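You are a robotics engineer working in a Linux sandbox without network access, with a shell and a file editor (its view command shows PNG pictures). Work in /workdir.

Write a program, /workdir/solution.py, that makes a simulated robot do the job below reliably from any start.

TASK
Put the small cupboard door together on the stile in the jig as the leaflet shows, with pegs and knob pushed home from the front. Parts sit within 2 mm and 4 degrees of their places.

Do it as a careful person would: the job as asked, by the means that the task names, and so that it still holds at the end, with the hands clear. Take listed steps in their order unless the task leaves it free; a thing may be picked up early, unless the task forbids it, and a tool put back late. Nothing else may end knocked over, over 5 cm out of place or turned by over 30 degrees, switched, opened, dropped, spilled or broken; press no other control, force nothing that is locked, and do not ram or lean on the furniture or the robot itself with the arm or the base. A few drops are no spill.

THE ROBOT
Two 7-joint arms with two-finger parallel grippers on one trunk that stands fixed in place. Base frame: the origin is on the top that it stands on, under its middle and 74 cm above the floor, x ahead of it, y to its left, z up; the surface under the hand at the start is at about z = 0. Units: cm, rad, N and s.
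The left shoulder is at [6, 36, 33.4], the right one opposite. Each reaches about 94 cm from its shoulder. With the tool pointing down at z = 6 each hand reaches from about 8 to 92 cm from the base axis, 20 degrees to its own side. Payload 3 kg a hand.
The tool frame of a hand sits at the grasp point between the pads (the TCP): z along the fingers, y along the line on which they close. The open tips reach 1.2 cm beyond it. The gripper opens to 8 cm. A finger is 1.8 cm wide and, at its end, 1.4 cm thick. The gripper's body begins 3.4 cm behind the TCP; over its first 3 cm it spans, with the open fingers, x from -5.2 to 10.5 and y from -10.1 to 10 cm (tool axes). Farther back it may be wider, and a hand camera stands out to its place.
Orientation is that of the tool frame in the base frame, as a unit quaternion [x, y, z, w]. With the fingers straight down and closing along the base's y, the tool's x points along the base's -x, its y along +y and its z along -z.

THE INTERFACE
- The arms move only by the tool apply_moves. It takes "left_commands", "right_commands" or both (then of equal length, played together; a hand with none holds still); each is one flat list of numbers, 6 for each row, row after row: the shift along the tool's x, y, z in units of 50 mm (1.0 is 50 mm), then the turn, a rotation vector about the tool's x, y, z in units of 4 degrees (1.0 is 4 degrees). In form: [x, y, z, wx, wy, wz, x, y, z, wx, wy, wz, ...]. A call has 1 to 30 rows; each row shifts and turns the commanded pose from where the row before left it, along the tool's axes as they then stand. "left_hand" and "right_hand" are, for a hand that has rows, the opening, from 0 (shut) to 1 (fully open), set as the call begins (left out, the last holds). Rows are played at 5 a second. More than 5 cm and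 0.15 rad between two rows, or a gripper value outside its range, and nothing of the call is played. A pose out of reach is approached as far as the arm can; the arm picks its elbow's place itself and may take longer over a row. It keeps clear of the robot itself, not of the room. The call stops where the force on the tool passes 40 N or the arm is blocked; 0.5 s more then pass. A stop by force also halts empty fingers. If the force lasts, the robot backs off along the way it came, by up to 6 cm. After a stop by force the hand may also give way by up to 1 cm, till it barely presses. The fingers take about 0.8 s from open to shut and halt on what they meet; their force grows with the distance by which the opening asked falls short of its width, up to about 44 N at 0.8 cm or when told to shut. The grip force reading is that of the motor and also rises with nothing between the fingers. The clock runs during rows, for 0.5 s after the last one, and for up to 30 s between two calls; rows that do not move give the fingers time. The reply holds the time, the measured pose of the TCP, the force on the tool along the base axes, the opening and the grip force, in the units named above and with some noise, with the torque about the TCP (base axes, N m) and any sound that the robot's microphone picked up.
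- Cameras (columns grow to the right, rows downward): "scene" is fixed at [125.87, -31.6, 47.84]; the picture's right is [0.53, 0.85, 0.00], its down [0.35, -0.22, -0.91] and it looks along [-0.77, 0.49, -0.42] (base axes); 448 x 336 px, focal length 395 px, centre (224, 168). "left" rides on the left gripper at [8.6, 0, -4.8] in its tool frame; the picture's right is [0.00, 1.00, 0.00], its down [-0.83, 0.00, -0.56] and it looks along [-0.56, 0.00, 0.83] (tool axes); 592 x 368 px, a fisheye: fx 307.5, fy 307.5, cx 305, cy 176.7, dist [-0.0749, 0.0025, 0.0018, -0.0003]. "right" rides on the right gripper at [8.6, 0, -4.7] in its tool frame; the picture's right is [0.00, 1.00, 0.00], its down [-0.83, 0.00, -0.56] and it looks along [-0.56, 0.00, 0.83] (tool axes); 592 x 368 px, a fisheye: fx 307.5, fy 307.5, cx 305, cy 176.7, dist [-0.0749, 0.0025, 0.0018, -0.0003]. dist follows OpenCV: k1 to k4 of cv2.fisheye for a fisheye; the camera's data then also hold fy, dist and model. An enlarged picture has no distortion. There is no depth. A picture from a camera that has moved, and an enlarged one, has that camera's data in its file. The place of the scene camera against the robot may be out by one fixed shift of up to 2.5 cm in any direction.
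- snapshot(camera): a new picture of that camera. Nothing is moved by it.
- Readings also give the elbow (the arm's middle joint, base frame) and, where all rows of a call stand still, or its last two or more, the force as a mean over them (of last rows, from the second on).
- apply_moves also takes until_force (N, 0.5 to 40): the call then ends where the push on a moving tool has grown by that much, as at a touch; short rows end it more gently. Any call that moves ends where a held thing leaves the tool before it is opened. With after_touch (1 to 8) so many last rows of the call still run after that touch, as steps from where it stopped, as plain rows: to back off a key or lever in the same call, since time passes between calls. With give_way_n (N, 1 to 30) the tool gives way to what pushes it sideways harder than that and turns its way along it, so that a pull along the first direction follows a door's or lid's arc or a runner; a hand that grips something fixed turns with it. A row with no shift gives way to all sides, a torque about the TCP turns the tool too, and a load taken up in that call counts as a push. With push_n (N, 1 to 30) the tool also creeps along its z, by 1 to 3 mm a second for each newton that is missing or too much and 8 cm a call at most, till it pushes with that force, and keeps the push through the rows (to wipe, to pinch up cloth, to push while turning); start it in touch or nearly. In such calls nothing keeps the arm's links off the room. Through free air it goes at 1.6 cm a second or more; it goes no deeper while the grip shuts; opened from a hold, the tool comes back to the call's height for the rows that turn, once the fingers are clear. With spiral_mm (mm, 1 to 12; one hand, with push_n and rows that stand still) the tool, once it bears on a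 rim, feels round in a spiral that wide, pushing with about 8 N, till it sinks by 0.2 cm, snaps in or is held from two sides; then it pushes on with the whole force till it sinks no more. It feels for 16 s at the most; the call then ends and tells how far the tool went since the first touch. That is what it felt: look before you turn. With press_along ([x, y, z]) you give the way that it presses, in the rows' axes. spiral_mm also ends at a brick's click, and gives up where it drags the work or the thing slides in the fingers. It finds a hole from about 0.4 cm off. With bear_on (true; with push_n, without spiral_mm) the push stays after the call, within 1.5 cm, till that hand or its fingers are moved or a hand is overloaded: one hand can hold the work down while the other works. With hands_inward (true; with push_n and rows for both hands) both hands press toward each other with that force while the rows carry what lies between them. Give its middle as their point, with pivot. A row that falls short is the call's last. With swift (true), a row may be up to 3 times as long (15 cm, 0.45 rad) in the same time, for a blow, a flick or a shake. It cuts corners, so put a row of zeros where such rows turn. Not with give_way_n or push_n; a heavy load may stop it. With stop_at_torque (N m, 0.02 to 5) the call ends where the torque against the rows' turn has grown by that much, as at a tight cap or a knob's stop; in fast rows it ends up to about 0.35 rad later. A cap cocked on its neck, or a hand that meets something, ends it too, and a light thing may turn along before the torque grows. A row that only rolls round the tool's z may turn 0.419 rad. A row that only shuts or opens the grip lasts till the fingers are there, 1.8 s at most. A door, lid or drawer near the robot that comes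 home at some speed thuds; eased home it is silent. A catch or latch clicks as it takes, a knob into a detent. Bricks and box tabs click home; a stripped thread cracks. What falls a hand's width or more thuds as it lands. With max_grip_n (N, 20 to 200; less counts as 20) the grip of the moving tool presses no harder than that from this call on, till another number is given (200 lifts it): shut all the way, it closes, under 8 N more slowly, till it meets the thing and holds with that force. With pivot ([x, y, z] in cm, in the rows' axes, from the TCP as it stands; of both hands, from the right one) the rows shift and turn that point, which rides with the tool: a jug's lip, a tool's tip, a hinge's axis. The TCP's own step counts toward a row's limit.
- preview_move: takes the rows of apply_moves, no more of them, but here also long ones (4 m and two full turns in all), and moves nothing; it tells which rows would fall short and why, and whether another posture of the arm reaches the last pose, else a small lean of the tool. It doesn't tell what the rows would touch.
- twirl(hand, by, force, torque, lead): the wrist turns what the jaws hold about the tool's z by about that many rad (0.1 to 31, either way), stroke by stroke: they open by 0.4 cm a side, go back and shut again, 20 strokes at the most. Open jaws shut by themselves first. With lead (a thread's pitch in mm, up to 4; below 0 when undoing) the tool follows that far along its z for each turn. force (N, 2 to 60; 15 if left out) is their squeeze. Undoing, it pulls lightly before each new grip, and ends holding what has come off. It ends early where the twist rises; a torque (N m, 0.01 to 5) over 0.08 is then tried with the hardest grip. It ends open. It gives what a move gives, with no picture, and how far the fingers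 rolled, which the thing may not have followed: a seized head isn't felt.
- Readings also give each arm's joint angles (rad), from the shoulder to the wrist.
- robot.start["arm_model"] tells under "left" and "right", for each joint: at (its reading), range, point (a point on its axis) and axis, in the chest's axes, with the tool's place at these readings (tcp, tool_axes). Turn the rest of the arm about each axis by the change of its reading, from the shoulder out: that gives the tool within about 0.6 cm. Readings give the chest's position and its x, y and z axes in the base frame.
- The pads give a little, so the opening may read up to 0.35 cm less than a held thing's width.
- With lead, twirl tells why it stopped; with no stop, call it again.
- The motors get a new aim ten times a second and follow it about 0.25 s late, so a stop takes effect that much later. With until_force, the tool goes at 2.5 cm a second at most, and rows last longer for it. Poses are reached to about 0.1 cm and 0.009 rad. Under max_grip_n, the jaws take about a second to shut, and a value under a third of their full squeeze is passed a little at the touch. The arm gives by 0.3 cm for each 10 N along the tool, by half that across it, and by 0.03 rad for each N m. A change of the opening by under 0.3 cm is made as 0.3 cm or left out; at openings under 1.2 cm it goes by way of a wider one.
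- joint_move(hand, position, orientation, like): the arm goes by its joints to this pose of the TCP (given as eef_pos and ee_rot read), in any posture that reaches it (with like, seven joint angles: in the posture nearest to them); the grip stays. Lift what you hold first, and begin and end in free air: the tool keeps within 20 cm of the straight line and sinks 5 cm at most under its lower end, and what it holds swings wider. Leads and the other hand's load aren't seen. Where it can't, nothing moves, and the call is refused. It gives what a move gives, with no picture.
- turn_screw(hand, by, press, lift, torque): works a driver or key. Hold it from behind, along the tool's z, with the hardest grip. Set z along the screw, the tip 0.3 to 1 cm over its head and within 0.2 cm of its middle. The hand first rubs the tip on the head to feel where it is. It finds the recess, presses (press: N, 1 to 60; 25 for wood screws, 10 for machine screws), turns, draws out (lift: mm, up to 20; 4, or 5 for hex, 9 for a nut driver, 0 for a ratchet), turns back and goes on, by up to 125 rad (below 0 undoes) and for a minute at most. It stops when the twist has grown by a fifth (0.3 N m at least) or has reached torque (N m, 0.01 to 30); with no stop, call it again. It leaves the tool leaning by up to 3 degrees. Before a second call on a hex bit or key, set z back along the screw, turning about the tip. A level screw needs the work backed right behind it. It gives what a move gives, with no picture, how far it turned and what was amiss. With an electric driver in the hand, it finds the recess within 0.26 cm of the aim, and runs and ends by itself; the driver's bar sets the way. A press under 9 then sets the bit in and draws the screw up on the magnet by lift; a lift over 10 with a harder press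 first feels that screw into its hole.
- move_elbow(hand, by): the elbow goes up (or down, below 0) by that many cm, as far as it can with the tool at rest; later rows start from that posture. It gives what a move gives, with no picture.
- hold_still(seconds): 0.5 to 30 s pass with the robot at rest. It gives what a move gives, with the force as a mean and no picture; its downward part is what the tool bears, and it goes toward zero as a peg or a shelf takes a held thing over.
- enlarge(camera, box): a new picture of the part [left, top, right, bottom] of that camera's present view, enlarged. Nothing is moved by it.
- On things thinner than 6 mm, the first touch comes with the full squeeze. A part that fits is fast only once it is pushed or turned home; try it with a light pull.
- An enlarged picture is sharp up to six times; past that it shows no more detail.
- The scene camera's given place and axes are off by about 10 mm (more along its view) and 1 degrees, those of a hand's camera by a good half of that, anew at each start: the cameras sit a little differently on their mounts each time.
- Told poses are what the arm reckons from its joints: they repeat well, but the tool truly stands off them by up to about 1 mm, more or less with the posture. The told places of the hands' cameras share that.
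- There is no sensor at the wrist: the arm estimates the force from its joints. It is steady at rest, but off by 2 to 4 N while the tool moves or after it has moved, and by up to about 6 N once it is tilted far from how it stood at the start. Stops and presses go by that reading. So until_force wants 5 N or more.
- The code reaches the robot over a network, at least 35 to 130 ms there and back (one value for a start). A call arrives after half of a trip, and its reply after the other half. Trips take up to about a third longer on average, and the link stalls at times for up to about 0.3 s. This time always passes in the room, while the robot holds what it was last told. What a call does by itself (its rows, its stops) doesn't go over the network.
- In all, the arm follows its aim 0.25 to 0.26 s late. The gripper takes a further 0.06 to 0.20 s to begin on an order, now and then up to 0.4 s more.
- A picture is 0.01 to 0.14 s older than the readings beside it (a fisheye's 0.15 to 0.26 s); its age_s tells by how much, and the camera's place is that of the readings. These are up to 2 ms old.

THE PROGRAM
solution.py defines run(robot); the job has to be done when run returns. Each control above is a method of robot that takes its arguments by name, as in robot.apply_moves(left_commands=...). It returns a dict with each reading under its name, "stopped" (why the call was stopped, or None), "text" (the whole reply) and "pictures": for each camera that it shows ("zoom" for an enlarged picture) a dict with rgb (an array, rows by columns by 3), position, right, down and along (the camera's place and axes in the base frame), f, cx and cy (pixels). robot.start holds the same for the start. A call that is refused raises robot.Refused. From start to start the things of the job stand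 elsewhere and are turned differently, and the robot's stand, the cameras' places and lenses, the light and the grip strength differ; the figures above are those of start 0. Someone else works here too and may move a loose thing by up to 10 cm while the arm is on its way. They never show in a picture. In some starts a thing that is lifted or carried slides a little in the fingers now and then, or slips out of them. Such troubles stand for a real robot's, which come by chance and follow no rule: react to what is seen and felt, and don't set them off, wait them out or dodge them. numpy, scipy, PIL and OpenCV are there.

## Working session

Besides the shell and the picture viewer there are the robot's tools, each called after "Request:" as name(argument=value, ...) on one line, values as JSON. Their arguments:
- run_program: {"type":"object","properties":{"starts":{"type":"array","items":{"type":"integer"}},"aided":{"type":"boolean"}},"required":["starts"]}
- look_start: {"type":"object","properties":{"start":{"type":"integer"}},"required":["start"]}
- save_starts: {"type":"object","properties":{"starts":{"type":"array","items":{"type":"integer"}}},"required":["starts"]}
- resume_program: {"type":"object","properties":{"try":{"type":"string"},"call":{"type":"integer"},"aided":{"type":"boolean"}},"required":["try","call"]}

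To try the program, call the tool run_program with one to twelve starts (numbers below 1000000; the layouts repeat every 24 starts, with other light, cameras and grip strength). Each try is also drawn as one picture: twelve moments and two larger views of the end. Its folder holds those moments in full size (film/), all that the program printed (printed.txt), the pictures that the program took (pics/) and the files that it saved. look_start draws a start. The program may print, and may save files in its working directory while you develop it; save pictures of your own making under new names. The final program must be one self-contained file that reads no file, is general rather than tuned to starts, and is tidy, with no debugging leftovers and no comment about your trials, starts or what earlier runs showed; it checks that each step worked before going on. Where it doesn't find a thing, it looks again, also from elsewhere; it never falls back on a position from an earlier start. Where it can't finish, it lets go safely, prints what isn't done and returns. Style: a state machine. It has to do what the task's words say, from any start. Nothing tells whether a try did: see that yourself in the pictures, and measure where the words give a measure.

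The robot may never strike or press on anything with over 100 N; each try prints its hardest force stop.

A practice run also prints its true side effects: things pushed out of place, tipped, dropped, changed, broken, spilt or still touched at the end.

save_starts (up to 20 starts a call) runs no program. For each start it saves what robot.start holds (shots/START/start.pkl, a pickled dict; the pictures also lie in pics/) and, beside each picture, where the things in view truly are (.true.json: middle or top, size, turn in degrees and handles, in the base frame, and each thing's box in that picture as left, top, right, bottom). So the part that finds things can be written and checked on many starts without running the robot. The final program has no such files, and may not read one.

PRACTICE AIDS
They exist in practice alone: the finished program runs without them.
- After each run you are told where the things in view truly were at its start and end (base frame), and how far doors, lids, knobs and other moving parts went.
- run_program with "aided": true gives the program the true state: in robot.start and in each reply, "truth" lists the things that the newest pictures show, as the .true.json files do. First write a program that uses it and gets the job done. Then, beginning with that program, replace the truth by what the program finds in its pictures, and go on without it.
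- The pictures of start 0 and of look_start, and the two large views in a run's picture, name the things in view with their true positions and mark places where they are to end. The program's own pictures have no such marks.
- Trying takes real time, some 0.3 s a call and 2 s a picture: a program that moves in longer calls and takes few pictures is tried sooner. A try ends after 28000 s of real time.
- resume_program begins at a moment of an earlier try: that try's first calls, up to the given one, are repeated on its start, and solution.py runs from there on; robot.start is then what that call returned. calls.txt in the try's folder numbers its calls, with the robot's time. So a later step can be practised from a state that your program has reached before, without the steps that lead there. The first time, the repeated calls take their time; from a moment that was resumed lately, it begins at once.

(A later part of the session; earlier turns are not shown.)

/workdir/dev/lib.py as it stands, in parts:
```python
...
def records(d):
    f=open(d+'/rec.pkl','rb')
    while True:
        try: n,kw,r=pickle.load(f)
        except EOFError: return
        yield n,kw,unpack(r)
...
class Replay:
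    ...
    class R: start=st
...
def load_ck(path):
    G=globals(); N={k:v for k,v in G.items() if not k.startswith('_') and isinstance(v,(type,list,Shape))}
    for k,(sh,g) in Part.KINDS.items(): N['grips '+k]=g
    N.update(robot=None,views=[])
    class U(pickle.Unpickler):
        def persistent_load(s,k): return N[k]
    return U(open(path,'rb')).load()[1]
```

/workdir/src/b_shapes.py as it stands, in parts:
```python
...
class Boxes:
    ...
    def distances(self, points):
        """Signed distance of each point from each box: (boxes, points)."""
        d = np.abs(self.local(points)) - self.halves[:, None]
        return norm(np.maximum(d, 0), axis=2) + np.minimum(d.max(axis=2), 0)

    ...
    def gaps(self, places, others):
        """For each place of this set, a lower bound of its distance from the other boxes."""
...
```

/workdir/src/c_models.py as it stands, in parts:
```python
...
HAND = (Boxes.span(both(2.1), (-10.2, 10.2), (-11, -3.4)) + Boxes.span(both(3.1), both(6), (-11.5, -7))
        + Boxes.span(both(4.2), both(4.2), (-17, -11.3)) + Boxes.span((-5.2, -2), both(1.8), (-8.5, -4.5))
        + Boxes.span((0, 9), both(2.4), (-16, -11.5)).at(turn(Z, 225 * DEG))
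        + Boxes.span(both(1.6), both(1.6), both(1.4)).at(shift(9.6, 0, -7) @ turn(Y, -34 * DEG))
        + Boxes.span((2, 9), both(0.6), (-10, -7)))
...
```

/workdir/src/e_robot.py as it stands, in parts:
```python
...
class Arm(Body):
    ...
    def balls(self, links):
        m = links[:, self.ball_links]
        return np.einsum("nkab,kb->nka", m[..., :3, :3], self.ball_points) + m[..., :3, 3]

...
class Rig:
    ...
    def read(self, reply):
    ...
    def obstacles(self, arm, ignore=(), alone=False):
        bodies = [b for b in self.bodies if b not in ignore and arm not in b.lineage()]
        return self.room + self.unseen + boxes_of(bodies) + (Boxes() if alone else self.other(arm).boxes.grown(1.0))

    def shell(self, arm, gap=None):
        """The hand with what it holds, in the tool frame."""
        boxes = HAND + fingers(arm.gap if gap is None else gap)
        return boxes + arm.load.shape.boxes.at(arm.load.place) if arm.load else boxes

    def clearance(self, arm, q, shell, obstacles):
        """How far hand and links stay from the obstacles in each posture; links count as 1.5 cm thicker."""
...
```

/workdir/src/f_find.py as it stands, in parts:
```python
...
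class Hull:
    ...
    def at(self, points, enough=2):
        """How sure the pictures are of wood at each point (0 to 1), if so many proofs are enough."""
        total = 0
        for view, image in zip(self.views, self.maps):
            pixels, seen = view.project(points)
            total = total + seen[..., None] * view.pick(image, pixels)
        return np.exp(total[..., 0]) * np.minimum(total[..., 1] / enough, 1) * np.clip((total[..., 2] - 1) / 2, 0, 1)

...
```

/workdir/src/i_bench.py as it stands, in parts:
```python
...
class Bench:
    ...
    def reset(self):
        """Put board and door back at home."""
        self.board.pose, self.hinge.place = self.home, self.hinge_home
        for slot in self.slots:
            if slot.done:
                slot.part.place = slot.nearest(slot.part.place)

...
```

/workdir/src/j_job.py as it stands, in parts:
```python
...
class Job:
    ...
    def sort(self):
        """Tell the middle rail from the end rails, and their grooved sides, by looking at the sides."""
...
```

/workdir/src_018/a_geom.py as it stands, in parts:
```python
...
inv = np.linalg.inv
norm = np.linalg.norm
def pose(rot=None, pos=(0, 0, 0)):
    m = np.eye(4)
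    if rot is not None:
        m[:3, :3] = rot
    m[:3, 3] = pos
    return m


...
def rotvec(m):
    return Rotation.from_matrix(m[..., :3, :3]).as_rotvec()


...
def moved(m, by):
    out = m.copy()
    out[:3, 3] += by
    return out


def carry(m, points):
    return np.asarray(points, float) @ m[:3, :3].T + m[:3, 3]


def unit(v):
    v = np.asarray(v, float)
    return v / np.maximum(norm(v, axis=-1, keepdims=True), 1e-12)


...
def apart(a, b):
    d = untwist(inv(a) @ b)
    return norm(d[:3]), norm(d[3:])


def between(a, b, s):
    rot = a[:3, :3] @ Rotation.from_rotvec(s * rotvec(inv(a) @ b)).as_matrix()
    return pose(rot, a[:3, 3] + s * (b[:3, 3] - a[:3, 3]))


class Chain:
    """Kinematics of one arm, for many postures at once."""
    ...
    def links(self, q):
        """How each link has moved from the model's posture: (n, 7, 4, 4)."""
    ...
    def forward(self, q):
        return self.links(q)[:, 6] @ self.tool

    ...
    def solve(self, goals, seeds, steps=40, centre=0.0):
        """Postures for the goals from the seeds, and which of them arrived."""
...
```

```bash
cd /workdir; export OMP_NUM_THREADS=1; cat > dev/t32.py <<'E'
exec(open('/workdir/dev/lib.py').read())
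job=load_ck('/workdir/runs/019_start4/ck/0460.pkl'); rig=job.rig; b=job.bench; b.reset()
arm=rig.left; R={}
for k,(n,kw,r) in enumerate(records('/workdir/runs/019_start4')):
    if 455<=k<=460:
        R[k]=(kw,r); print(k,n,{a:np.round(v,2) for a,v in kw.items() if a in('position','like')}, r['left_eef_pos'], r['left_joint angles'], r['left_wrist_force'], r['stopped'], r['time'])
    if k==458: print(r['text'])
    if k>460: break
q0=np.array(R[457][1]['left_joint angles']); q1=np.array(R[458][0]['like']); qs=np.array(R[458][1]['left_joint angles'])
sh,ob=rig.shell(arm),rig.obstacles(arm)
s=np.linspace(0,1,30)[:,None]; Q=q0+s*(q1-q0); print(rig.clearance(arm,Q,sh,ob)); print((qs-q0)/(q1-q0))
T=arm.chain.forward(Q); print(np.array([carry(inv(b.board.pose),t[:3,3]) for t in T])[::3])
print('stop', carry(inv(b.board.pose),arm.chain.forward(qs)[0][:3,3]), rig.clearance(arm,qs,sh,ob))
E
python3 dev/t32.py
```

```text
455 apply_moves {} [66.85, 13.66, 3.23] [0.443, 1.072, -0.112, 1.131, 0.023, 1.468, -0.173] [0.4, -0.2, 0.2] None 768.8
456 apply_moves {} [66.83, 13.64, 9.25] [0.447, 0.962, -0.112, 1.171, 0.014, 1.539, -0.175] [-0.7, 0.1, -1.2] None 770.9
457 joint_move {'position': array([66.75, 13.6 , 15.17]), 'like': array([ 0.45,  0.88, -0.12,  1.16,  0.01,  1.63, -0.18])} [66.76, 13.55, 15.2] [0.449, 0.876, -0.112, 1.166, 0.005, 1.628, -0.176] [0.1, -0.2, -1.4] None 771.9
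458 joint_move {'position': array([43.91, 25.46, 18.07]), 'like': array([-0.23,  0.26,  0.2 ,  2.26,  0.59,  1.51, -2.7 ])} [63.06, 17.53, 16.92] [0.433, 0.469, -0.113, 1.817, -0.016, 1.08, -0.546] [-0.2, -0.8, -0.8] stopped (left hand): the force on the tool passed its limit at 55 N (the readings are from after the stop); the commanded pose is now the measured one 774.3
time: 774.3
left_eef_pos: [63.06, 17.53, 16.92]
left_ee_rot: [0.423, 0.899, 0.019, -0.114]
left_wrist_force: [-0.2, -0.8, -0.8]
left_ft_torque: [0.01, -0.03, -0.17]
left_finger_gap: 3.15
left_gripper_force: 27.0
left_joint angles: [0.433, 0.469, -0.113, 1.817, -0.016, 1.08, -0.546]
left_elbow: [26.01, 27.81, 57.91]
right_eef_pos: [38.98, -48.59, 46.03]
right_ee_rot: [-0.001, 1.0, -0.001, -0.001]
right_wrist_force: [-0.9, 0.2, 0.7]
right_ft_torque: [0.1, -0.04, -0.14]
right_finger_gap: 4.03
right_gripper_force: 0.1
right_joint angles: [-0.368, -0.653, 0.003, 2.353, 0.0, 1.442, -0.368]
right_elbow: [-5.8, -31.42, 63.5]
chest position: [-0.04, -0.01, 33.39]
chest axes: [[1.0, 0.0004, 0.0001], [-0.0004, 1.0, 0.0], [-0.0001, 0.0, 1.0]]
stops so far: 1, the hardest at 55 N
stopped (left hand): the force on the tool passed its limit at 55 N (the readings are from after the stop); the commanded pose is now the measured one
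459 hold_still {} [63.1, 17.35, 16.83] [0.435, 0.473, -0.113, 1.813, -0.016, 1.084, -0.543] [0.5, 0.5, -1.0] None 776.0
460 apply_moves {} [63.18, 17.2, 22.87] [0.433, 0.394, -0.11, 1.766, -0.026, 1.208, -0.541] [-0.5, 0.3, -2.5] None 779.0
[4.677 4.227 2.963 2.602 2.537 2.494 2.47  2.911 3.536 4.111 4.532 4.238 4.928 4.519 4.06  3.573 3.41  3.198 2.941 2.718 2.595 2.319 1.973 1.837
 1.798 2.434 3.171 3.675 3.394 3.21 ]
[ 0.023  0.666 -0.003  0.594 -0.036  4.513  0.147]
[[-14.609  -3.297  15.158]
 [-11.789  -3.773  15.061]
 [ -9.018  -3.844  15.142]
 [ -6.311  -3.562  15.374]
 [ -3.675  -2.975  15.725]
 [ -1.111  -2.127  16.156]
 [  1.383  -1.054  16.627]
 [  3.812   0.212  17.099]
 [  6.178   1.644  17.53 ]
 [  8.486   3.217  17.884]]
stop [-9.301 -3.514 16.95 ] [1.384]
```

```bash
cd /workdir; export OMP_NUM_THREADS=1; cat dev/rec.py | head -70; cat > dev/t33.py <<'E'
import pickle,glob,numpy as np
rows=[]
for d in sorted(glob.glob('/workdir/runs/019_start*')):
    f=open(d+'/rec.pkl','rb'); last=None; k=0; q={}
    while True:
        try: n,kw,r=pickle.load(f)
        except EOFError: break
        if isinstance(r,str):
            if n=='joint_move': print(d,k,r[:200])
            k+=1; continue
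        if n=='joint_move':
            h=kw['hand']; rows.append((d,k,h,q[h],np.array(kw['like']),np.array(r[h+'_joint angles']),r['time']-last,r['text'].split('\n')[-1],lastn))
        for h in ('left','right'):
            if h+'_joint angles' in r: q[h]=np.array(r[h+'_joint angles'])
        last=r.get('time',last); k+=1; lastn=n
pickle.dump(rows,open('/workdir/dev/jm.pkl','wb'))
print(len(rows)); import collections,re
print(collections.Counter(re.sub(r'[-\d.]+','N',r[7])[:150] for r in rows).most_common(10))
E
python3 dev/t33.py
```

```text
import pickle, time as _time, os
np.set_printoptions(precision=3, suppress=True, linewidth=200)
_R=[None]; _LOG=open('log.txt','w'); _K=[0]
def log(*a):
    a=[' '.join(f'{getattr(k,"kind",k)[:5]}:{v[0]:.2f}/{v[1]}' for k,v in x.items()) if isinstance(x,dict) else ' '.join(map(str,x)) if isinstance(x,list) else x for x in a]
    print(f'[{_R[0].n} t{_R[0].time:.0f}]' if _R[0] else '',*a,file=_LOG,flush=True)
def _draw(v,bodies):
    im=v.rgb[...,::-1].copy(); scr=boxes_of(bodies)
    for k,b in enumerate(bodies):
        pts,n=v.outline(b,scr,500)
        if len(pts):
            for p in v.project(carry(b.pose,pts))[0]: im[int(p[1]+.5),int(p[0]+.5)]=[(0,255,0),(0,0,255),(255,0,255),(0,255,255)][k%4]
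    return im
def keep(views,bodies,tag):
    os.makedirs('k',exist_ok=True); _K[0]+=1; n=_R[0].n if _R[0] else _K[0]
    ims=[_draw(v,bodies) for v in views]; h=max(i.shape[0] for i in ims)
    cv2.imwrite(f'k/{n:04d}_{tag}.jpg',np.hstack([np.pad(i,((0,h-i.shape[0]),(0,0),(0,0))) for i in ims]),[1,92])
    pickle.dump(([(v.rgb,v.pose,v.f,v.centre) for v in views],[(b.kind,b.pose) for b in bodies]),open(f'k/{n:04d}_{tag}.pkl','wb'))
def _pack(r):
    r=dict(r); r['pictures']={c:{**p,'rgb':cv2.imencode('.png',p['rgb'])[1].tobytes()} for c,p in r.get('pictures',{}).items()}
    return r
class Rec:
    def __init__(s,robot):
        s.r=robot; s.start=robot.start; s.Refused=robot.Refused; s.f=open('rec.pkl','wb'); pickle.dump(('start',{},_pack(robot.start)),s.f); s.n=0; s.truth=robot.start.get('truth'); s.time=0; _R[0]=s
    def __getattr__(s,name):
        def call(**kw):
            s.n+=1
            try: r=getattr(s.r,name)(**kw)
            except s.Refused as e:
                log('   [refused]',name,e); pickle.dump((name,kw,str(e)),s.f); s.f.flush(); raise
            pickle.dump((name,kw,_pack(r)),s.f); s.f.flush()
            s.time=r.get('time',s.time)
            if r.get('truth'): s.truth=r['truth']
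            if r['stopped'] and 'as was asked' not in r['stopped']: log(f'   [{name} stopped]',r['stopped'][:85])
            for k in r:
                if 'sound' in k or 'hear' in k or 'microphone' in k: log('   [sound]',k,r[k])
            return r
        return call
def _named():
    G=globals(); N={k:v for k,v in G.items() if not k.startswith('_') and isinstance(v,(type,list,Shape))}
    for k,(sh,g) in Part.KINDS.items(): N['grips '+k]=g
    return N
def checkpoint(job):
    ids={id(v):k for k,v in _named().items()}; ids[id(job.rig.robot)]='robot'; ids[id(job.bench.views)]='views'
    class P(pickle.Pickler):
        def persistent_id(s,o): return ids.get(id(o))
    os.makedirs('ck',exist_ok=True); P(open(f'ck/{_R[0].n:04d}.pkl','wb')).dump((_R[0].n,job))
def restored(robot,path='/workdir/dev/resume.pkl'):
    N={**_named(),'robot':robot,'views':[]}
    class U(pickle.Unpickler):
        def persistent_load(s,k): return N[k]
    n,job=U(open(path,'rb')).load()
    if _R[0]: _R[0].n=n
    job.rig.read(robot.start); return job
_run=run
def run(robot):
    t=_time.time()
    try: _run(Rec(robot))
    except Trouble as e: log('TROUBLE',e); print('TROUBLE',e)
    finally: print('real',round(_time.time()-t),'cpu',round(_time.process_time()))
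/workdir/runs/019_start8 147 it found no way there; nothing moved
/workdir/runs/019_start8 149 it found no way there; nothing moved
1101
[('chest axes: [[N, N, N], [N, N, N], [N, N, N]]', 1022), ('stops so far: N, the hardest at N N', 77), ('heard: thud', 1), ('stopped (left hand): the force on the tool passed its limit at N N (the readings are from after the stop); the commanded pose is now the measured one', 1)]
```

```bash
cd /workdir; export OMP_NUM_THREADS=1; cat > dev/t34.py <<'E'
import pickle,numpy as np
import matplotlib; matplotlib.use('Agg')
E
python3 dev/t34.py 2>&1 | tail -1; cat > dev/t34.py <<'E'
import pickle,numpy as np,cv2
np.set_printoptions(precision=2,suppress=True,linewidth=170)
rows=pickle.load(open('/workdir/dev/jm.pkl','rb'))
R=[r for r in rows if r[8]=='joint_move' ]
print(len(R), 'end mismatch', np.percentile([np.abs(r[4]-r[5]).max() for r in rows],[50,90,99,100]))
for r in rows:
    if np.abs(r[4]-r[5]).max()>0.15: print(r[0][-8:],r[1],r[3],r[4],r[5])
im=np.full((700,900,3),255,np.uint8)
for r in rows:
    d=np.abs(r[4]-r[3]).max(); cv2.circle(im,(int(d*150)+10,690-int(r[6]*50)),2,(255,0,0) if r[8]=='joint_move' else (0,0,255),-1)
for k in range(14): cv2.putText(im,str(k),(0,690-50*k),0,.4,(0,0,0)); cv2.putText(im,str(k),(10+150*k,699),0,.4,(0,0,0))
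cv2.imwrite('/workdir/dev/m.png',im)
E
python3 dev/t34.py
```

```text
ModuleNotFoundError: No module named 'matplotlib'
179 end mismatch [0.02 0.06 0.19 2.15]
9_start1 516 [ 0.75  0.02  0.16  2.26  0.01  0.87 -3.04] [ 0.93 -0.02 -0.01  2.32  0.    0.84 -1.45] [ 0.73 -0.02  0.18  2.32  0.01  0.84 -1.45]
9_start1 527 [ 0.72 -0.02  0.19  2.32  0.01  0.84 -1.45] [ 0.91  0.06 -0.02  2.22  0.22  0.95 -1.8 ] [ 0.7   0.06  0.18  2.22  0.2   0.95 -1.78]
9_start1 565 [ 0.55  0.04  0.17  2.23 -0.01  0.89 -3.19] [ 0.76 -0.01 -0.04  2.31  0.    0.84 -1.64] [ 0.54 -0.01  0.17  2.31  0.01  0.84 -1.64]
9_start1 576 [ 0.54 -0.01  0.18  2.31 -0.    0.84 -1.64] [ 0.7   0.06 -0.01  2.21  0.19  0.99 -1.97] [ 0.52  0.06  0.18  2.21  0.17  0.99 -1.96]
_start11 285 [ 0.11  0.3   0.01  2.17 -0.01  0.67 -0.65] [ 0.43 -0.08 -0.04  2.41 -0.01  0.81 -0.39] [ 0.26 -0.08  0.13  2.41  0.01  0.81 -0.4 ]
_start11 452 [ 0.46  0.1  -0.    2.27 -0.05  0.52 -0.81] [ 0.21 -0.    0.1   2.36 -0.11  0.79 -1.37] [ 0.36  0.   -0.05  2.36 -0.11  0.79 -1.37]
9_start3 10 [ 0.26 -0.3   0.01  2.27  0.36  1.36  0.09] [ 0.87 -0.    0.08  1.91 -0.26  1.69 -1.73] [ 0.64 -0.    0.3   1.91 -0.26  1.69 -1.73]
9_start3 332 [ 0.46  0.22 -0.06  2.29  0.    0.63 -0.38] [ 0.79 -0.05 -0.07  2.36 -0.01  0.83 -0.07] [ 0.63 -0.05  0.08  2.36 -0.    0.83 -0.07]
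9_start3 344 [ 0.58 -0.01  0.04  2.35 -0.01  0.79 -0.17] [ 0.78 -0.07 -0.07  2.38 -0.02  0.84 -0.07] [ 0.62 -0.07  0.09  2.38 -0.    0.83 -0.08]
9_start3 356 [ 0.57 -0.03  0.04  2.37 -0.01  0.8  -0.17] [ 0.81  0.03 -0.09  2.21 -0.01  1.11 -0.06] [ 0.62  0.03  0.1   2.21 -0.02  1.1  -0.05]
9_start3 402 [ 0.36  0.22  0.04  2.29 -0.04  0.63 -0.36] [ 0.73 -0.05 -0.02  2.36 -0.01  0.83 -0.07] [ 0.53 -0.05  0.19  2.36  0.    0.83 -0.08]
9_start3 481 [ 1.03 -0.18  0.03  2.62 -1.21  0.69 -2.  ] [ 1.26  0.1  -0.    2.41 -1.34  0.62 -2.2 ] [ 1.11  0.1   0.15  2.41 -1.35  0.64 -2.19]
9_start4 276 [-0.37 -0.65  0.01  2.36  0.    1.44 -0.36] [ 0.43  0.03  0.    2.43  0.85  0.75 -1.31] [ 0.26  0.03  0.17  2.44  0.85  0.75 -1.3 ]
9_start4 458 [ 0.45  0.88 -0.11  1.17  0.01  1.63 -0.18] [-0.23  0.26  0.2   2.26  0.59  1.51 -2.7 ] [ 0.43  0.47 -0.11  1.82 -0.02  1.08 -0.55]
9_start5 472 [ 0.75  0.02  0.17  2.26  0.    0.86 -2.99] [ 0.98 -0.02 -0.06  2.32  0.    0.84 -1.44] [ 0.73 -0.02  0.18  2.32  0.01  0.83 -1.45]
9_start5 483 [ 0.72 -0.02  0.2   2.32  0.01  0.83 -1.45] [ 0.91  0.06 -0.02  2.22  0.22  0.95 -1.79] [ 0.7   0.06  0.19  2.21  0.2   0.95 -1.78]
9_start5 542 [ 0.54  0.06  0.17  2.19 -0.    0.94 -3.19] [ 0.81 -0.01 -0.09  2.31  0.    0.84 -1.64] [ 0.55 -0.01  0.17  2.3   0.    0.84 -1.63]
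9_start5 553 [ 0.54 -0.01  0.18  2.31  0.    0.84 -1.63] [ 0.7   0.06 -0.01  2.21  0.19  0.99 -1.96] [ 0.52  0.06  0.18  2.2   0.18  0.99 -1.95]
9_start8 150 [ 0.9   0.07 -0.35  2.3   1.63  0.78 -0.81] [ 1.86 -0.03 -0.93  2.41  2.28 -0.07 -1.99] [ 1.68 -0.03 -0.73  2.42  2.24 -0.06 -1.94]
9_start8 151 [ 1.68 -0.03 -0.73  2.42  2.24 -0.06 -1.94] [ 2.13  0.01 -1.03  2.37  2.62 -0.29 -2.36] [ 1.78  0.01 -0.67  2.38  2.57 -0.29 -2.3 ]
9_start9 549 [ 0.56 -0.01  0.15  2.31  0.    0.83 -1.64] [ 0.7   0.06 -0.01  2.21  0.19  0.98 -1.96] [ 0.55  0.06  0.15  2.21  0.18  0.99 -1.96]
```

View /workdir/dev/m.png

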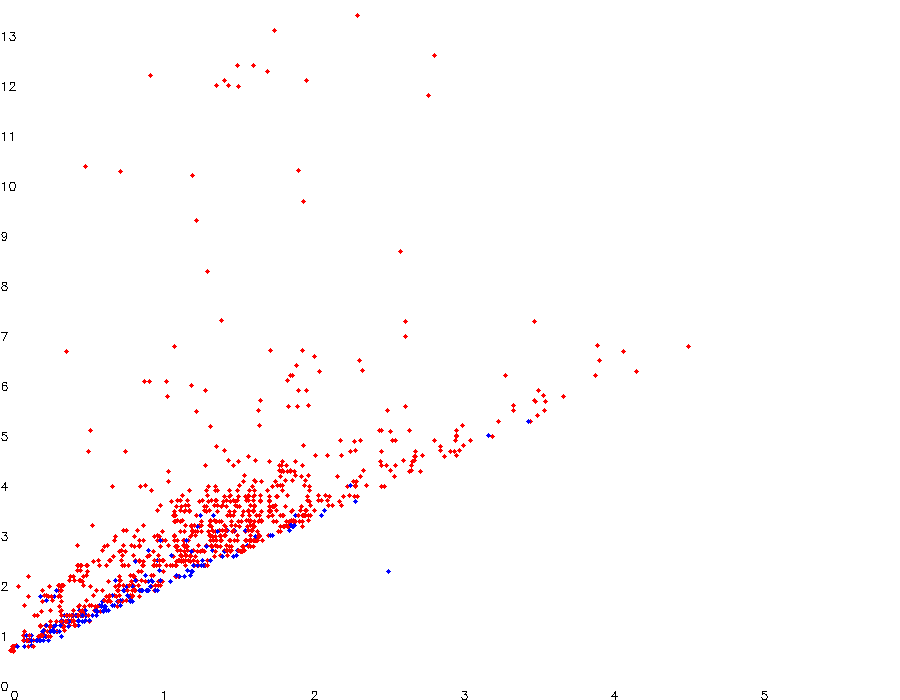

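```bash
cd /workdir; export OMP_NUM_THREADS=1; cat > dev/t34.py <<'E'
exec(open('/workdir/dev/lib.py').read())
job=load_ck('/workdir/runs/019_start4/ck/0460.pkl'); rig=job.rig
np.set_printoptions(precision=2,suppress=True,linewidth=190)
print(rig.left.chain.low,rig.left.chain.high)
rows=pickle.load(open('/workdir/dev/jm.pkl','rb'))
out=[]
for r in rows:
    if r[8]!='joint_move': continue
    arm=rig.left if r[2]=='left' else rig.right
    Q=r[3]+np.linspace(0,1,30)[:,None]*(r[5]-r[3]); P=arm.chain.forward(Q)[:,:3,3]; L=norm(np.diff(P,axis=0),axis=1).sum()
    d=np.abs(r[5]-r[3]); out.append((r[6]-0.65-1.35*d.max(),r[0][-7:],r[1],round(r[6],1),round(L,1),r[3],r[5]-r[3]))
out.sort(key=lambda o:-o[0])
for o in out[:26]: print(round(o[0],2),*o[1:])
arm=rig.left
q0=np.array([0.449, 0.876, -0.112, 1.166, 0.005, 1.628, -0.176]); qs=np.array([0.433, 0.469, -0.113, 1.817, -0.016, 1.08, -0.546])
for s in (0,.5,1,1.3,1.6,2): T=arm.chain.forward(q0+s*(qs-q0))[0]; print(s,T[:3,3],T[:3,2],T[:3,0])
T=arm.chain.forward(np.array([-0.23,  0.26,  0.2 ,  2.26,  0.59,  1.51, -2.7 ]))[0]; print(T[:3,3],T[:3,2],T[:3,0])
E
python3 dev/t34.py
```

```text
[-2.86 -1.73 -2.86  0.1  -2.86 -0.58 -3.65] [2.86 1.73 2.86 3.04 2.86 3.12 2.08]
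1.14 start11 235 3.5 83.4 [-0.09 -0.64  0.05  2.36  0.04  1.41 -0.45] [ 1.2   1.27  0.06 -0.72  0.09 -0.59 -0.8 ]
1.02 _start6 77 3.5 67.3 [ 0.55  0.6   0.06  1.23 -0.04  1.31 -1.72] [-0.91 -1.26 -0.05  1.13  0.05  0.12  1.36]
1.0 _start4 747 3.0 34.9 [ 0.41  0.43  0.04  1.55 -0.41  1.14 -1.92] [-0.64 -0.21  0.14  0.71  1.    0.41 -0.77]
0.98 _start9 267 1.9 10.0 [ 1.01 -0.08  0.01  2.22 -0.02  1.   -1.33] [-0.1  -0.05 -0.1   0.07  0.01 -0.03 -0.2 ]
0.96 _start4 524 3.3 51.1 [-0.16  0.17  0.12  2.26  0.59  1.59 -2.67] [ 0.78  0.87 -0.14 -1.11 -1.25 -0.74  1.08]
0.94 _start9 202 2.0 15.3 [ 0.9  -0.21  0.02  2.37  0.    0.98 -1.43] [-0.29  0.1  -0.01 -0.1  -0.   -0.01 -0.31]
0.93 _start3 332 2.0 18.4 [ 0.46  0.22 -0.06  2.29  0.    0.63 -0.38] [ 0.16 -0.26  0.14  0.07 -0.01  0.2   0.31]
0.93 _start5 236 1.9 10.4 [ 0.95 -0.18  0.07  2.33  0.02  0.99 -1.34] [-0.24  0.06  0.03 -0.05  0.   -0.01 -0.21]
0.92 _start1 186 2.0 15.4 [ 0.85 -0.21  0.08  2.36 -0.    0.99 -1.42] [-0.24  0.11 -0.07 -0.1   0.01 -0.01 -0.32]
0.91 _start4 545 2.8 28.4 [ 0.31  0.46  0.04  1.61 -0.31  1.22 -2.01] [-0.41 -0.24  0.01  0.65  0.92  0.35 -0.7 ]
0.87 _start4 458 2.4 5.8 [ 0.45  0.88 -0.11  1.17  0.01  1.63 -0.18] [-0.02 -0.41 -0.    0.65 -0.02 -0.55 -0.37]
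0.87 _start3 271 1.8 10.5 [ 1.03 -0.01  0.07  2.13 -0.02  1.01 -1.24] [-0.11  0.03 -0.08 -0.03  0.02 -0.   -0.21]
0.85 _start6 289 1.9 18.4 [ 0.45  0.22 -0.04  2.29 -0.01  0.63 -0.37] [ 0.16 -0.26  0.14  0.07  0.01  0.19  0.29]
0.85 _start1 137 2.6 35.3 [ 0.46  0.21  0.1   1.71  0.18  1.21 -1.02] [ 0.36  0.64 -0.07 -0.32  0.13 -0.27 -0.82]
0.83 _start8 150 3.0 12.3 [ 0.9   0.07 -0.35  2.3   1.63  0.78 -0.81] [ 0.77 -0.09 -0.39  0.12  0.61 -0.84 -1.13]
0.71 _start4 88 3.2 83.2 [-0.35 -0.63  0.06  2.34  0.03  1.43 -0.32] [ 1.36  1.3  -0.14 -1.02 -0.08 -0.33  0.1 ]
0.63 _start4 425 2.6 44.0 [ 0.04  0.12  0.08  1.78  0.39  1.38 -0.65] [ 0.47  0.98 -0.08 -0.86  0.29 -0.01 -0.22]
0.59 _start8 77 2.7 66.9 [ 0.71  0.37  0.08  1.84 -0.31  0.98 -1.06] [-1.08 -1.02 -0.07  0.51  0.32  0.47  0.7 ]
0.59 _start4 764 2.2 32.9 [ 0.42  0.29  0.05  1.67 -0.41  1.16 -1.94] [ 0.21  0.71 -0.04 -0.45 -0.25 -0.32  0.38]
0.59 _start4 775 3.2 81.3 [ 0.71  0.8   0.02  1.42 -0.69  0.86 -1.46] [-1.08 -1.45 -0.01  0.93  0.7   0.58  1.1 ]
0.57 start10 192 2.7 70.5 [-0.03 -0.46 -0.01  2.21 -0.02  1.39 -0.6 ] [ 1.1   0.71  0.13  0.   -0.02 -0.71 -0.53]
0.53 _start8 54 3.2 58.4 [ 1.13 -0.   -0.34  2.15 -0.23  0.84  1.06] [-1.5  -0.65  0.35  0.2   0.23  0.6  -1.42]
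0.52 _start8 455 2.8 40.9 [-0.41 -0.19 -0.08  2.12  0.17  1.63 -0.33] [ 0.38  1.21  0.05 -0.75  0.82  0.65  0.88]
0.48 _start4 429 2.9 63.0 [ 0.32  0.66  0.04  1.37  0.53  1.28 -0.76] [-0.69 -1.31 -0.03  0.98 -0.53  0.15  0.39]
0.47 _start3 402 1.5 18.6 [ 0.36  0.22  0.04  2.29 -0.04  0.63 -0.36] [ 0.16 -0.27  0.14  0.08  0.04  0.19  0.28]
0.43 _start9 418 2.2 25.2 [-0.21  0.33 -0.09  2.    0.54  1.89  0.04] [ 0.19  0.8   0.1  -0.83  0.53  0.38  0.64]
0 [66.71 13.49 15.15] [-0.44  0.25 -0.86] [-0.74  0.44  0.51]
0.5 [65.76 15.35 16.11] [-0.32  0.19 -0.93] [-0.7   0.61  0.37]
1 [63.11 17.39 16.95] [-0.19  0.13 -0.97] [-0.61  0.76  0.22]
1.3 [60.75 18.63 17.34] [-0.11  0.09 -0.99] [-0.54  0.83  0.14]
1.6 [57.85 19.85 17.63] [-0.02  0.06 -1.  ] [-0.45  0.89  0.06]
2 [53.22 21.42 17.8 ] [ 0.08  0.   -1.  ] [-0.31  0.95 -0.03]
[43.9  25.36 18.28] [-0.61 -0.6  -0.51] [ 0.36  0.36 -0.86]
```

```bash
cd /workdir; export OMP_NUM_THREADS=1; cat > dev/t34.py <<'E'
exec(open('/workdir/dev/lib.py').read())
job=load_ck('/workdir/runs/019_start4/ck/0460.pkl'); rig=job.rig; b=job.bench; b.reset()
arm=rig.left; F=lambda q: arm.chain.forward(np.array(q))[0]
q0=np.array([0.449, 0.876, -0.112, 1.166, 0.005, 1.628, -0.176]); qs=np.array([0.433, 0.469, -0.113, 1.817, -0.016, 1.08, -0.546]); q1=np.array([-0.23,  0.26,  0.2 ,  2.26,  0.59,  1.51, -2.7 ])
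A,S,B=F(q0),F(qs),F(q1); sh,ob=rig.shell(arm),rig.obstacles(arm)
print(apart(A,B),apart(A,S), unit(rotvec(inv(A)@B)), unit(rotvec(inv(A)@S)))
for s in np.arange(0,1.01,.05):
    C=between(A,B,s); J=F(q0+s*(q1-q0)); print(round(s,2),'slerp',np.array(apart(C,S)),C[:3,3],sh.gaps(C[None],ob),'joint',np.array(apart(J,S)),J[:3,3],sh.gaps(J[None],ob))
E
python3 dev/t34.py; grep -v "^\[\|^board" dev/o0.txt | cut -c1-220; grep -v "^\[\|^board" dev/o1.txt | cut -c1-220
```

```text
(np.float64(25.908638237428242), np.float64(2.2494989934142264)) (np.float64(5.606331953185878), np.float64(0.4584684377544094)) [ 0.219 -0.473  0.853] [-0.173 -0.638  0.75 ]
0.0 slerp [5.606 0.458] [66.714 13.489 15.154] [4.677] joint [5.606 0.458] [66.714 13.489 15.154] [4.677]
0.05 slerp [4.438 0.36 ] [65.574 14.082 15.31 ] [3.406] joint [4.357 0.403] [65.946 14.646 15.102] [3.671]
0.1 slerp [3.364 0.272] [64.433 14.676 15.466] [1.897] joint [3.197 0.375] [65.113 15.726 15.094] [2.637]
0.15 slerp [2.509 0.21 ] [63.292 15.269 15.623] [1.618] joint [2.234 0.382] [64.222 16.731 15.126] [2.558]
0.2 slerp [2.151 0.198] [62.151 15.863 15.779] [1.492] joint [1.78 0.42] [63.277 17.663 15.198] [2.52]
0.25 slerp [2.513 0.243] [61.01  16.457 15.935] [1.697] joint [2.163 0.483] [62.285 18.527 15.304] [3.118]
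0.3 slerp [3.371 0.324] [59.87  17.05  16.091] [1.856] joint [3.079 0.56 ] [61.249 19.325 15.442] [3.992]
0.35 slerp [4.446 0.419] [58.729 17.644 16.247] [1.982] joint [4.19  0.646] [60.174 20.061 15.608] [4.436]
0.4 slerp [5.614 0.521] [57.588 18.237 16.404] [1.656] joint [5.378 0.738] [59.063 20.738 15.797] [4.004]
0.45 slerp [6.829 0.627] [56.447 18.831 16.56 ] [1.119] joint [6.603 0.832] [57.92  21.36  16.006] [4.459]
0.5 slerp [8.069 0.734] [55.307 19.425 16.716] [0.48] joint [7.85  0.928] [56.747 21.93  16.229] [3.769]
0.55 slerp [9.324 0.843] [54.166 20.018 16.872] [0.547] joint [9.112 1.025] [55.548 22.45  16.463] [3.409]
0.6 slerp [10.589  0.952] [53.025 20.612 17.028] [0.381] joint [10.386  1.121] [54.325 22.924 16.702] [3.024]
0.65 slerp [11.86   1.063] [51.884 21.206 17.185] [0.126] joint [11.67   1.217] [53.08  23.355 16.943] [2.721]
0.7 slerp [13.136  1.173] [50.743 21.799 17.341] [0.367] joint [12.963  1.311] [51.815 23.746 17.179] [2.492]
0.75 slerp [14.415  1.284] [49.603 22.393 17.497] [0.556] joint [14.263  1.404] [50.532 24.098 17.407] [2.018]
0.8 slerp [15.698  1.395] [48.462 22.986 17.653] [0.649] joint [15.569  1.496] [49.232 24.414 17.623] [1.733]
0.85 slerp [16.982  1.506] [47.321 23.58  17.809] [1.569] joint [16.881  1.585] [47.918 24.696 17.822] [2.138]
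0.9 slerp [18.267  1.618] [46.18  24.174 17.966] [2.649] joint [18.198  1.673] [46.59  24.947 18.   ] [3.242]
0.95 slerp [19.554  1.729] [45.04  24.767 18.122] [3.556] joint [19.519  1.758] [45.25  25.168 18.153] [3.451]
1.0 slerp [20.843  1.841] [43.899 25.361 18.278] [3.168] joint [20.843  1.841] [43.899 25.361 18.278] [3.168]
010_start27 0.89/0.82/0.8 0.89/0.82/0.8 0.89/0.82/0.81 39
010_start29 0.89/0.88/0.91 0.89/0.87/0.9 0.9/0.88/0.92 20
010_start31 0.83/0.81/0.81 0.81/0.81/0.89 0.83/0.81/0.89 20
010_start36 0.82/0.81/0.82 0.82/0.82/0.84 0.82/0.81/0.83 32
010_start40 0.83/0.87/0.79 0.83/0.87/0.79 0.84/0.87/0.79 113
010_start44 0.89/0.85/0.9 0.89/0.85/0.9 0.89/0.84/0.91 19
018_start12 0.88/0.86/0.87 0.87/0.85/0.85 0.88/0.85/0.86 25
018_start23 0.86/0.87/0.88 0.86/0.87/0.88 0.85/0.87/0.88 18
010_start28 0.8/0.83/0.62 BAD[0.2 0.1] 0.81/0.83/0.62 BAD[0.2 0.1] 0.81/0.83/0.62 BAD[0.2 0.1] 75
010_start30 0.87/0.86/0.87 0.87/0.86/0.86 0.87/0.86/0.87 19
010_start35 0.88/0.81/0.77 0.88/0.81/0.78 0.88/0.81/0.77 83
010_start37 0.9/0.87/0.81 0.9/0.87/0.81 0.9/0.88/0.8 54
010_start42 0.85/0.89/0.87 0.83/0.89/0.88 0.84/0.89/0.87 23
```

```bash
cd /workdir; export OMP_NUM_THREADS=1; cat >> dev/t34.py <<'E'
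print('-----'); d=qs-q0; print(d/np.abs(d).max())
for s in (0.25,1/3,.4,.5,.6,2/3):
  for up in (0,5,10):
    C=moved(between(A,B,s),up*Z); q,ok=arm.chain.solve(C,q0[None]); e=q[0]-q0; print(round(s,2),up,C[:3,2],e/np.abs(e).max(),np.abs(e).max().round(2), 'cos',round(unit(e)@unit(d),3))
# self clearance on the direct path
for s in np.arange(0,1.01,.1):
    q=q0+s*(q1-q0); links=arm.chain.links(q); T=links[0,6]@arm.chain.tool; balls=arm.balls(links)[0]
    print(round(s,1), ((sh+HAND).at(T).distances(balls[:11]).min(axis=0)-arm.ball_radii[:11]).min().round(1))
E
python3 dev/t34.py | sed -n '/-----/,$p'
```

```text
-----
[-0.025 -0.625 -0.002  1.    -0.032 -0.842 -0.568]
0.25 0 [-0.346 -0.014 -0.938] [-0.238 -0.608  0.189  1.     0.193 -0.701 -0.882] 0.62 cos 0.954
0.25 5 [-0.346 -0.014 -0.938] [-0.237 -0.757  0.18   1.     0.202 -0.568 -0.912] 0.59 cos 0.938
0.25 10 [-0.346 -0.014 -0.938] [-0.247 -0.929  0.179  1.     0.22  -0.427 -0.979] 0.54 cos 0.904
0.33 0 [-0.336 -0.111 -0.935] [-0.287 -0.595  0.214  0.976  0.255 -0.666 -1.   ] 0.77 cos 0.927
0.33 5 [-0.336 -0.111 -0.935] [-0.276 -0.705  0.196  0.957  0.26  -0.543 -1.   ] 0.75 cos 0.915
0.33 10 [-0.336 -0.111 -0.935] [-0.268 -0.802  0.18   0.912  0.263 -0.409 -1.   ] 0.74 cos 0.889
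0.4 0 [-0.336 -0.188 -0.923] [-0.297 -0.532  0.213  0.873  0.278 -0.573 -1.   ] 0.95 cos 0.901
0.4 5 [-0.336 -0.188 -0.923] [-0.286 -0.628  0.194  0.862  0.284 -0.474 -1.   ] 0.93 cos 0.891
0.4 10 [-0.336 -0.188 -0.923] [-0.277 -0.713  0.177  0.832  0.288 -0.366 -1.   ] 0.91 cos 0.87
0.5 0 [-0.349 -0.299 -0.888] [-0.305 -0.457  0.208  0.749  0.302 -0.449 -1.   ] 1.24 cos 0.857
0.5 5 [-0.349 -0.299 -0.888] [-0.294 -0.537  0.188  0.745  0.308 -0.371 -1.   ] 1.21 cos 0.849
0.5 10 [-0.349 -0.299 -0.888] [-0.287 -0.609  0.171  0.728  0.311 -0.289 -1.   ] 1.18 cos 0.831
0.6 0 [-0.379 -0.399 -0.835] [-0.304 -0.398  0.194  0.654  0.311 -0.339 -1.   ] 1.53 cos 0.811
0.6 5 [-0.379 -0.399 -0.835] [-0.291 -0.467  0.172  0.654  0.317 -0.276 -1.   ] 1.49 cos 0.805
0.6 10 [-0.379 -0.399 -0.835] [-0.282 -0.53   0.153  0.643  0.321 -0.209 -1.   ] 1.45 cos 0.79
0.67 0 [-0.406 -0.457 -0.791] [-0.307 -0.366  0.188  0.604  0.308 -0.276 -1.   ] 1.71 cos 0.781
0.67 5 [-0.406 -0.457 -0.791] [-0.293 -0.429  0.165  0.605  0.314 -0.219 -1.   ] 1.67 cos 0.774
0.67 10 [-0.406 -0.457 -0.791] [-0.283 -0.487  0.145  0.596  0.32  -0.158 -1.   ] 1.63 cos 0.761
0.0 12.5
0.1 12.6
0.2 13.0
0.3 12.9
0.4 12.7
0.5 12.0
0.6 11.4
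0.7 11.7
0.8 10.5
0.9 10.0
1.0 10.3
```

```bash
cd /workdir; ls runs/019_start4/film runs/019_start4; ls runs | tr '\n' ' '; tail -3 runs/019_start4/calls.txt; cat dev/build.sh
```

```text
runs/019_start4:
calls.txt
ck
film
film.png
k
log.txt
pics
printed.txt
rec.pkl
solution.py
sv.pkl

runs/019_start4/film:
00_0s.png
01_39s.png
02_85s.png
03_154s.png
04_224s.png
05_319s.png
06_446s.png
07_625s.png
08_825s.png
09_1022s.png
10_1205s.png
11_1353s.png
002_start1 004_start2 005_start2 006_start26 007_start2 008_start2 009_start0 009_start17 010_start27 010_start28 010_start29 010_start30 010_start31 010_start35 010_start36 010_start37 010_start40 010_start42 010_start44 010_start45 011_start11 012_start19 012_start23 013_start19 013_start23 014_start19 014_start23 015_start19 015_start23 016_start19 016_start23 017_start19 017_start23 018_start12 018_start19 018_start23 018_start3 018_start5 018_start7 019_start0 019_start1 019_start10 019_start11 019_start2 019_start3 019_start4 019_start5 019_start6 019_start7 019_start8 019_start9 774 1348.2 s joint_move
775 1351.4 s joint_move
776 1352.7 s hold_still
#!/bin/sh
# usage: build.sh [extra files appended before the recorder]; "final" builds without the recorder
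cd /workdir
if [ "$1" = final ]; then cat src/*.py | grep -v '# DBG' > solution.py; else cat src/*.py "$@" dev/rec.py > solution.py; fi
python3 -m py_compile solution.py && wc -l solution.py
```

```bash
cd /workdir; cp solution.py dev/solution_019.py; cat src/a_geom.py > /tmp/exp.py; cat >> /tmp/exp.py <<'E'

def run(robot):
    s=robot.start; chest=pose(np.array(s["chest axes"]).T, s["chest position"]); ch=Chain(s["arm_model"]["left"],chest)
    q0=np.array([0.449, 0.876, -0.112, 1.166, 0.005, 1.628, -0.176]); q1=np.array([-0.23,  0.26,  0.2 ,  2.26,  0.59,  1.51, -2.7 ])
    t=0
    for q,up in ((q0,12),(q1,12)):
        T=moved(ch.forward(q)[0],up*Z); q=ch.solve(T,q[None])[0][0]
        r=robot.joint_move(hand="left",position=T[:3,3].tolist(),like=q.tolist(),orientation=Rotation.from_matrix(T[:3,:3]).as_quat().tolist())
        print(r["time"],q.round(3).tolist(),r["left_joint angles"])
E
cp /tmp/exp.py solution.py
```

```text
(no output)
```

Request:
run_program(starts=[4], aided=true)

```text
start 4: the program crashed; ended at 0 s after 1 calls; force stops 0; side effects: none; picture: runs/020_start4/film.png
truly, at the start (base frame, cm): knob stile middle [61.9, 29.3, 3.0], turned 135.0 degrees; end rail middle [74.3, 24.9, 2.4], turned -174.0 degrees; middle rail middle [48.7, 10.3, 4.4], turned -120.0 degrees; end rail middle [49.4, 8.8, 2.4], turned 55.0 degrees; cherry door panel middle [33.6, 36.4, 6.5], turned 135.0 degrees; cherry door panel middle [28.3, 31.1, 6.5], turned 135.0 degrees; walnut peg middle [48.9, 42.5, 3.2], turned 135.0 degrees; walnut peg middle [45.7, 45.7, 3.2], turned 135.0 degrees; walnut peg middle [42.5, 48.9, 3.2], turned 135.0 degrees; walnut peg middle [39.4, 52.1, 3.2], turned 135.0 degrees; walnut door knob middle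 [39.8, 42.6, 3.2], turned 135.0 degrees; hinge stile middle [50.6, 18.0, 6.0], turned 135.0 degrees; door board middle [54.1, 21.6, 3.6], turned 135.0 degrees; cupboard door leaflet middle [25.7, 3.0, 13.3], turned 144.0 degrees
truly, at the end (base frame, cm): knob stile middle [61.9, 29.3, 3.0], turned 135.0 degrees; end rail middle [74.3, 24.9, 2.4], turned -174.0 degrees; middle rail middle [48.7, 10.3, 4.4], turned -120.0 degrees; end rail middle [49.4, 8.8, 2.4], turned 55.0 degrees; cherry door panel middle [33.6, 36.4, 6.5], turned 135.0 degrees; cherry door panel middle [28.3, 31.1, 6.5], turned 135.0 degrees; walnut peg middle [48.9, 42.5, 3.2], turned 135.0 degrees; walnut peg middle [45.7, 45.7, 3.2], turned 135.0 degrees; walnut peg middle [42.5, 48.9, 3.2], turned 135.0 degrees; walnut peg middle [39.4, 52.1, 3.2], turned 135.0 degrees; walnut door knob middle [39.8, 42.6, 3.2], turned 135.0 degrees; hinge stile middle [50.6, 18.0, 6.0], turned 135.0 degrees; door board middle [54.1, 21.6, 3.6], turned 135.0 degrees; cupboard door leaflet middle [25.7, 3.0, 13.3], turned 144.0 degrees
Traceback (most recent call last):
  File "solution.py", line 164, in run
    r=robot.joint_move(hand="left",position=T[:3,3].tolist(),like=q.tolist(),orientation=Rotation.from_matrix(T[:3,:3]).as_quat().tolist())
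Refused: it found no way there; nothing moved
```

```bash
cd /workdir; python3 - <<'E'
s=open('/tmp/exp.py').read()
s=s.replace("    t=0\n","    robot.joint_move(hand='right',position=[39,-48.6,46],orientation=[0,1,0,0],like=[-0.368,-0.653,0.003,2.353,0,1.442,-0.368])\n")
open('solution.py','w').write(s)
E
```

```text
(no output)
```

Request:
run_program(starts=[4], aided=true)

```text
start 4: the program ran to its end; ended at 11 s after 3 calls; force stops 0; side effects: none; picture: runs/021_start4/film.png
truly, at the start (base frame, cm): knob stile middle [61.9, 29.3, 3.0], turned 135.0 degrees; end rail middle [74.3, 24.9, 2.4], turned -174.0 degrees; middle rail middle [48.7, 10.3, 4.4], turned -120.0 degrees; end rail middle [49.4, 8.8, 2.4], turned 55.0 degrees; cherry door panel middle [33.6, 36.4, 6.5], turned 135.0 degrees; cherry door panel middle [28.3, 31.1, 6.5], turned 135.0 degrees; walnut peg middle [48.9, 42.5, 3.2], turned 135.0 degrees; walnut peg middle [45.7, 45.7, 3.2], turned 135.0 degrees; walnut peg middle [42.5, 48.9, 3.2], turned 135.0 degrees; walnut peg middle [39.4, 52.1, 3.2], turned 135.0 degrees; walnut door knob middle [39.8, 42.6, 3.2], turned 135.0 degrees; hinge stile middle [50.6, 18.0, 6.0], turned 135.0 degrees; door board middle [54.1, 21.6, 3.6], turned 135.0 degrees; cupboard door leaflet middle [25.7, 3.0, 13.3], turned 144.0 degrees
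truly, at the end (base frame, cm): knob stile middle [61.9, 29.3, 3.0], turned 135.0 degrees; end rail middle [74.3, 24.9, 2.4], turned -174.0 degrees; middle rail middle [48.7, 10.3, 4.4], turned -120.0 degrees; end rail middle [49.4, 8.8, 2.4], turned 55.0 degrees; cherry door panel middle [33.6, 36.4, 6.5], turned 135.0 degrees; cherry door panel middle [28.3, 31.1, 6.5], turned 135.0 degrees; walnut peg middle [48.9, 42.5, 3.2], turned 135.0 degrees; walnut peg middle [45.7, 45.7, 3.2], turned 135.0 degrees; walnut peg middle [42.5, 48.9, 3.2], turned 135.0 degrees; walnut peg middle [39.4, 52.1, 3.2], turned 135.0 degrees; walnut door knob middle [39.8, 42.6, 3.2], turned 135.0 degrees; hinge stile middle [50.6, 18.0, 6.0], turned 135.0 degrees; door board middle [54.1, 21.6, 3.6], turned 135.0 degrees; cupboard door leaflet middle [25.7, 3.0, 13.3], turned 144.0 degrees; folded orange t-shirt middle [44.4, -51.8, 3.1], turned -44.0 degrees
6.4 [0.448, 0.791, -0.119, 1.004, -0.003, 1.873, -0.188] [0.449, 0.787, -0.119, 1.012, -0.002, 1.866, -0.183]
10.4 [-0.257, 0.042, 0.202, 2.201, 0.614, 1.76, -2.582] [-0.127, 0.042, 0.072, 2.201, 0.618, 1.765, -2.583]
```

```bash
cd /workdir; ls runs/021_start4/film; cat runs/021_start4/calls.txt
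```

```text
00_0s.png
01_0s.png
02_0s.png
03_6s.png
04_6s.png
05_6s.png
06_6s.png
07_6s.png
08_6s.png
09_11s.png
10_11s.png
11_11s.png
1 2.6 s joint_move
2 6.4 s joint_move
3 10.4 s joint_move
```

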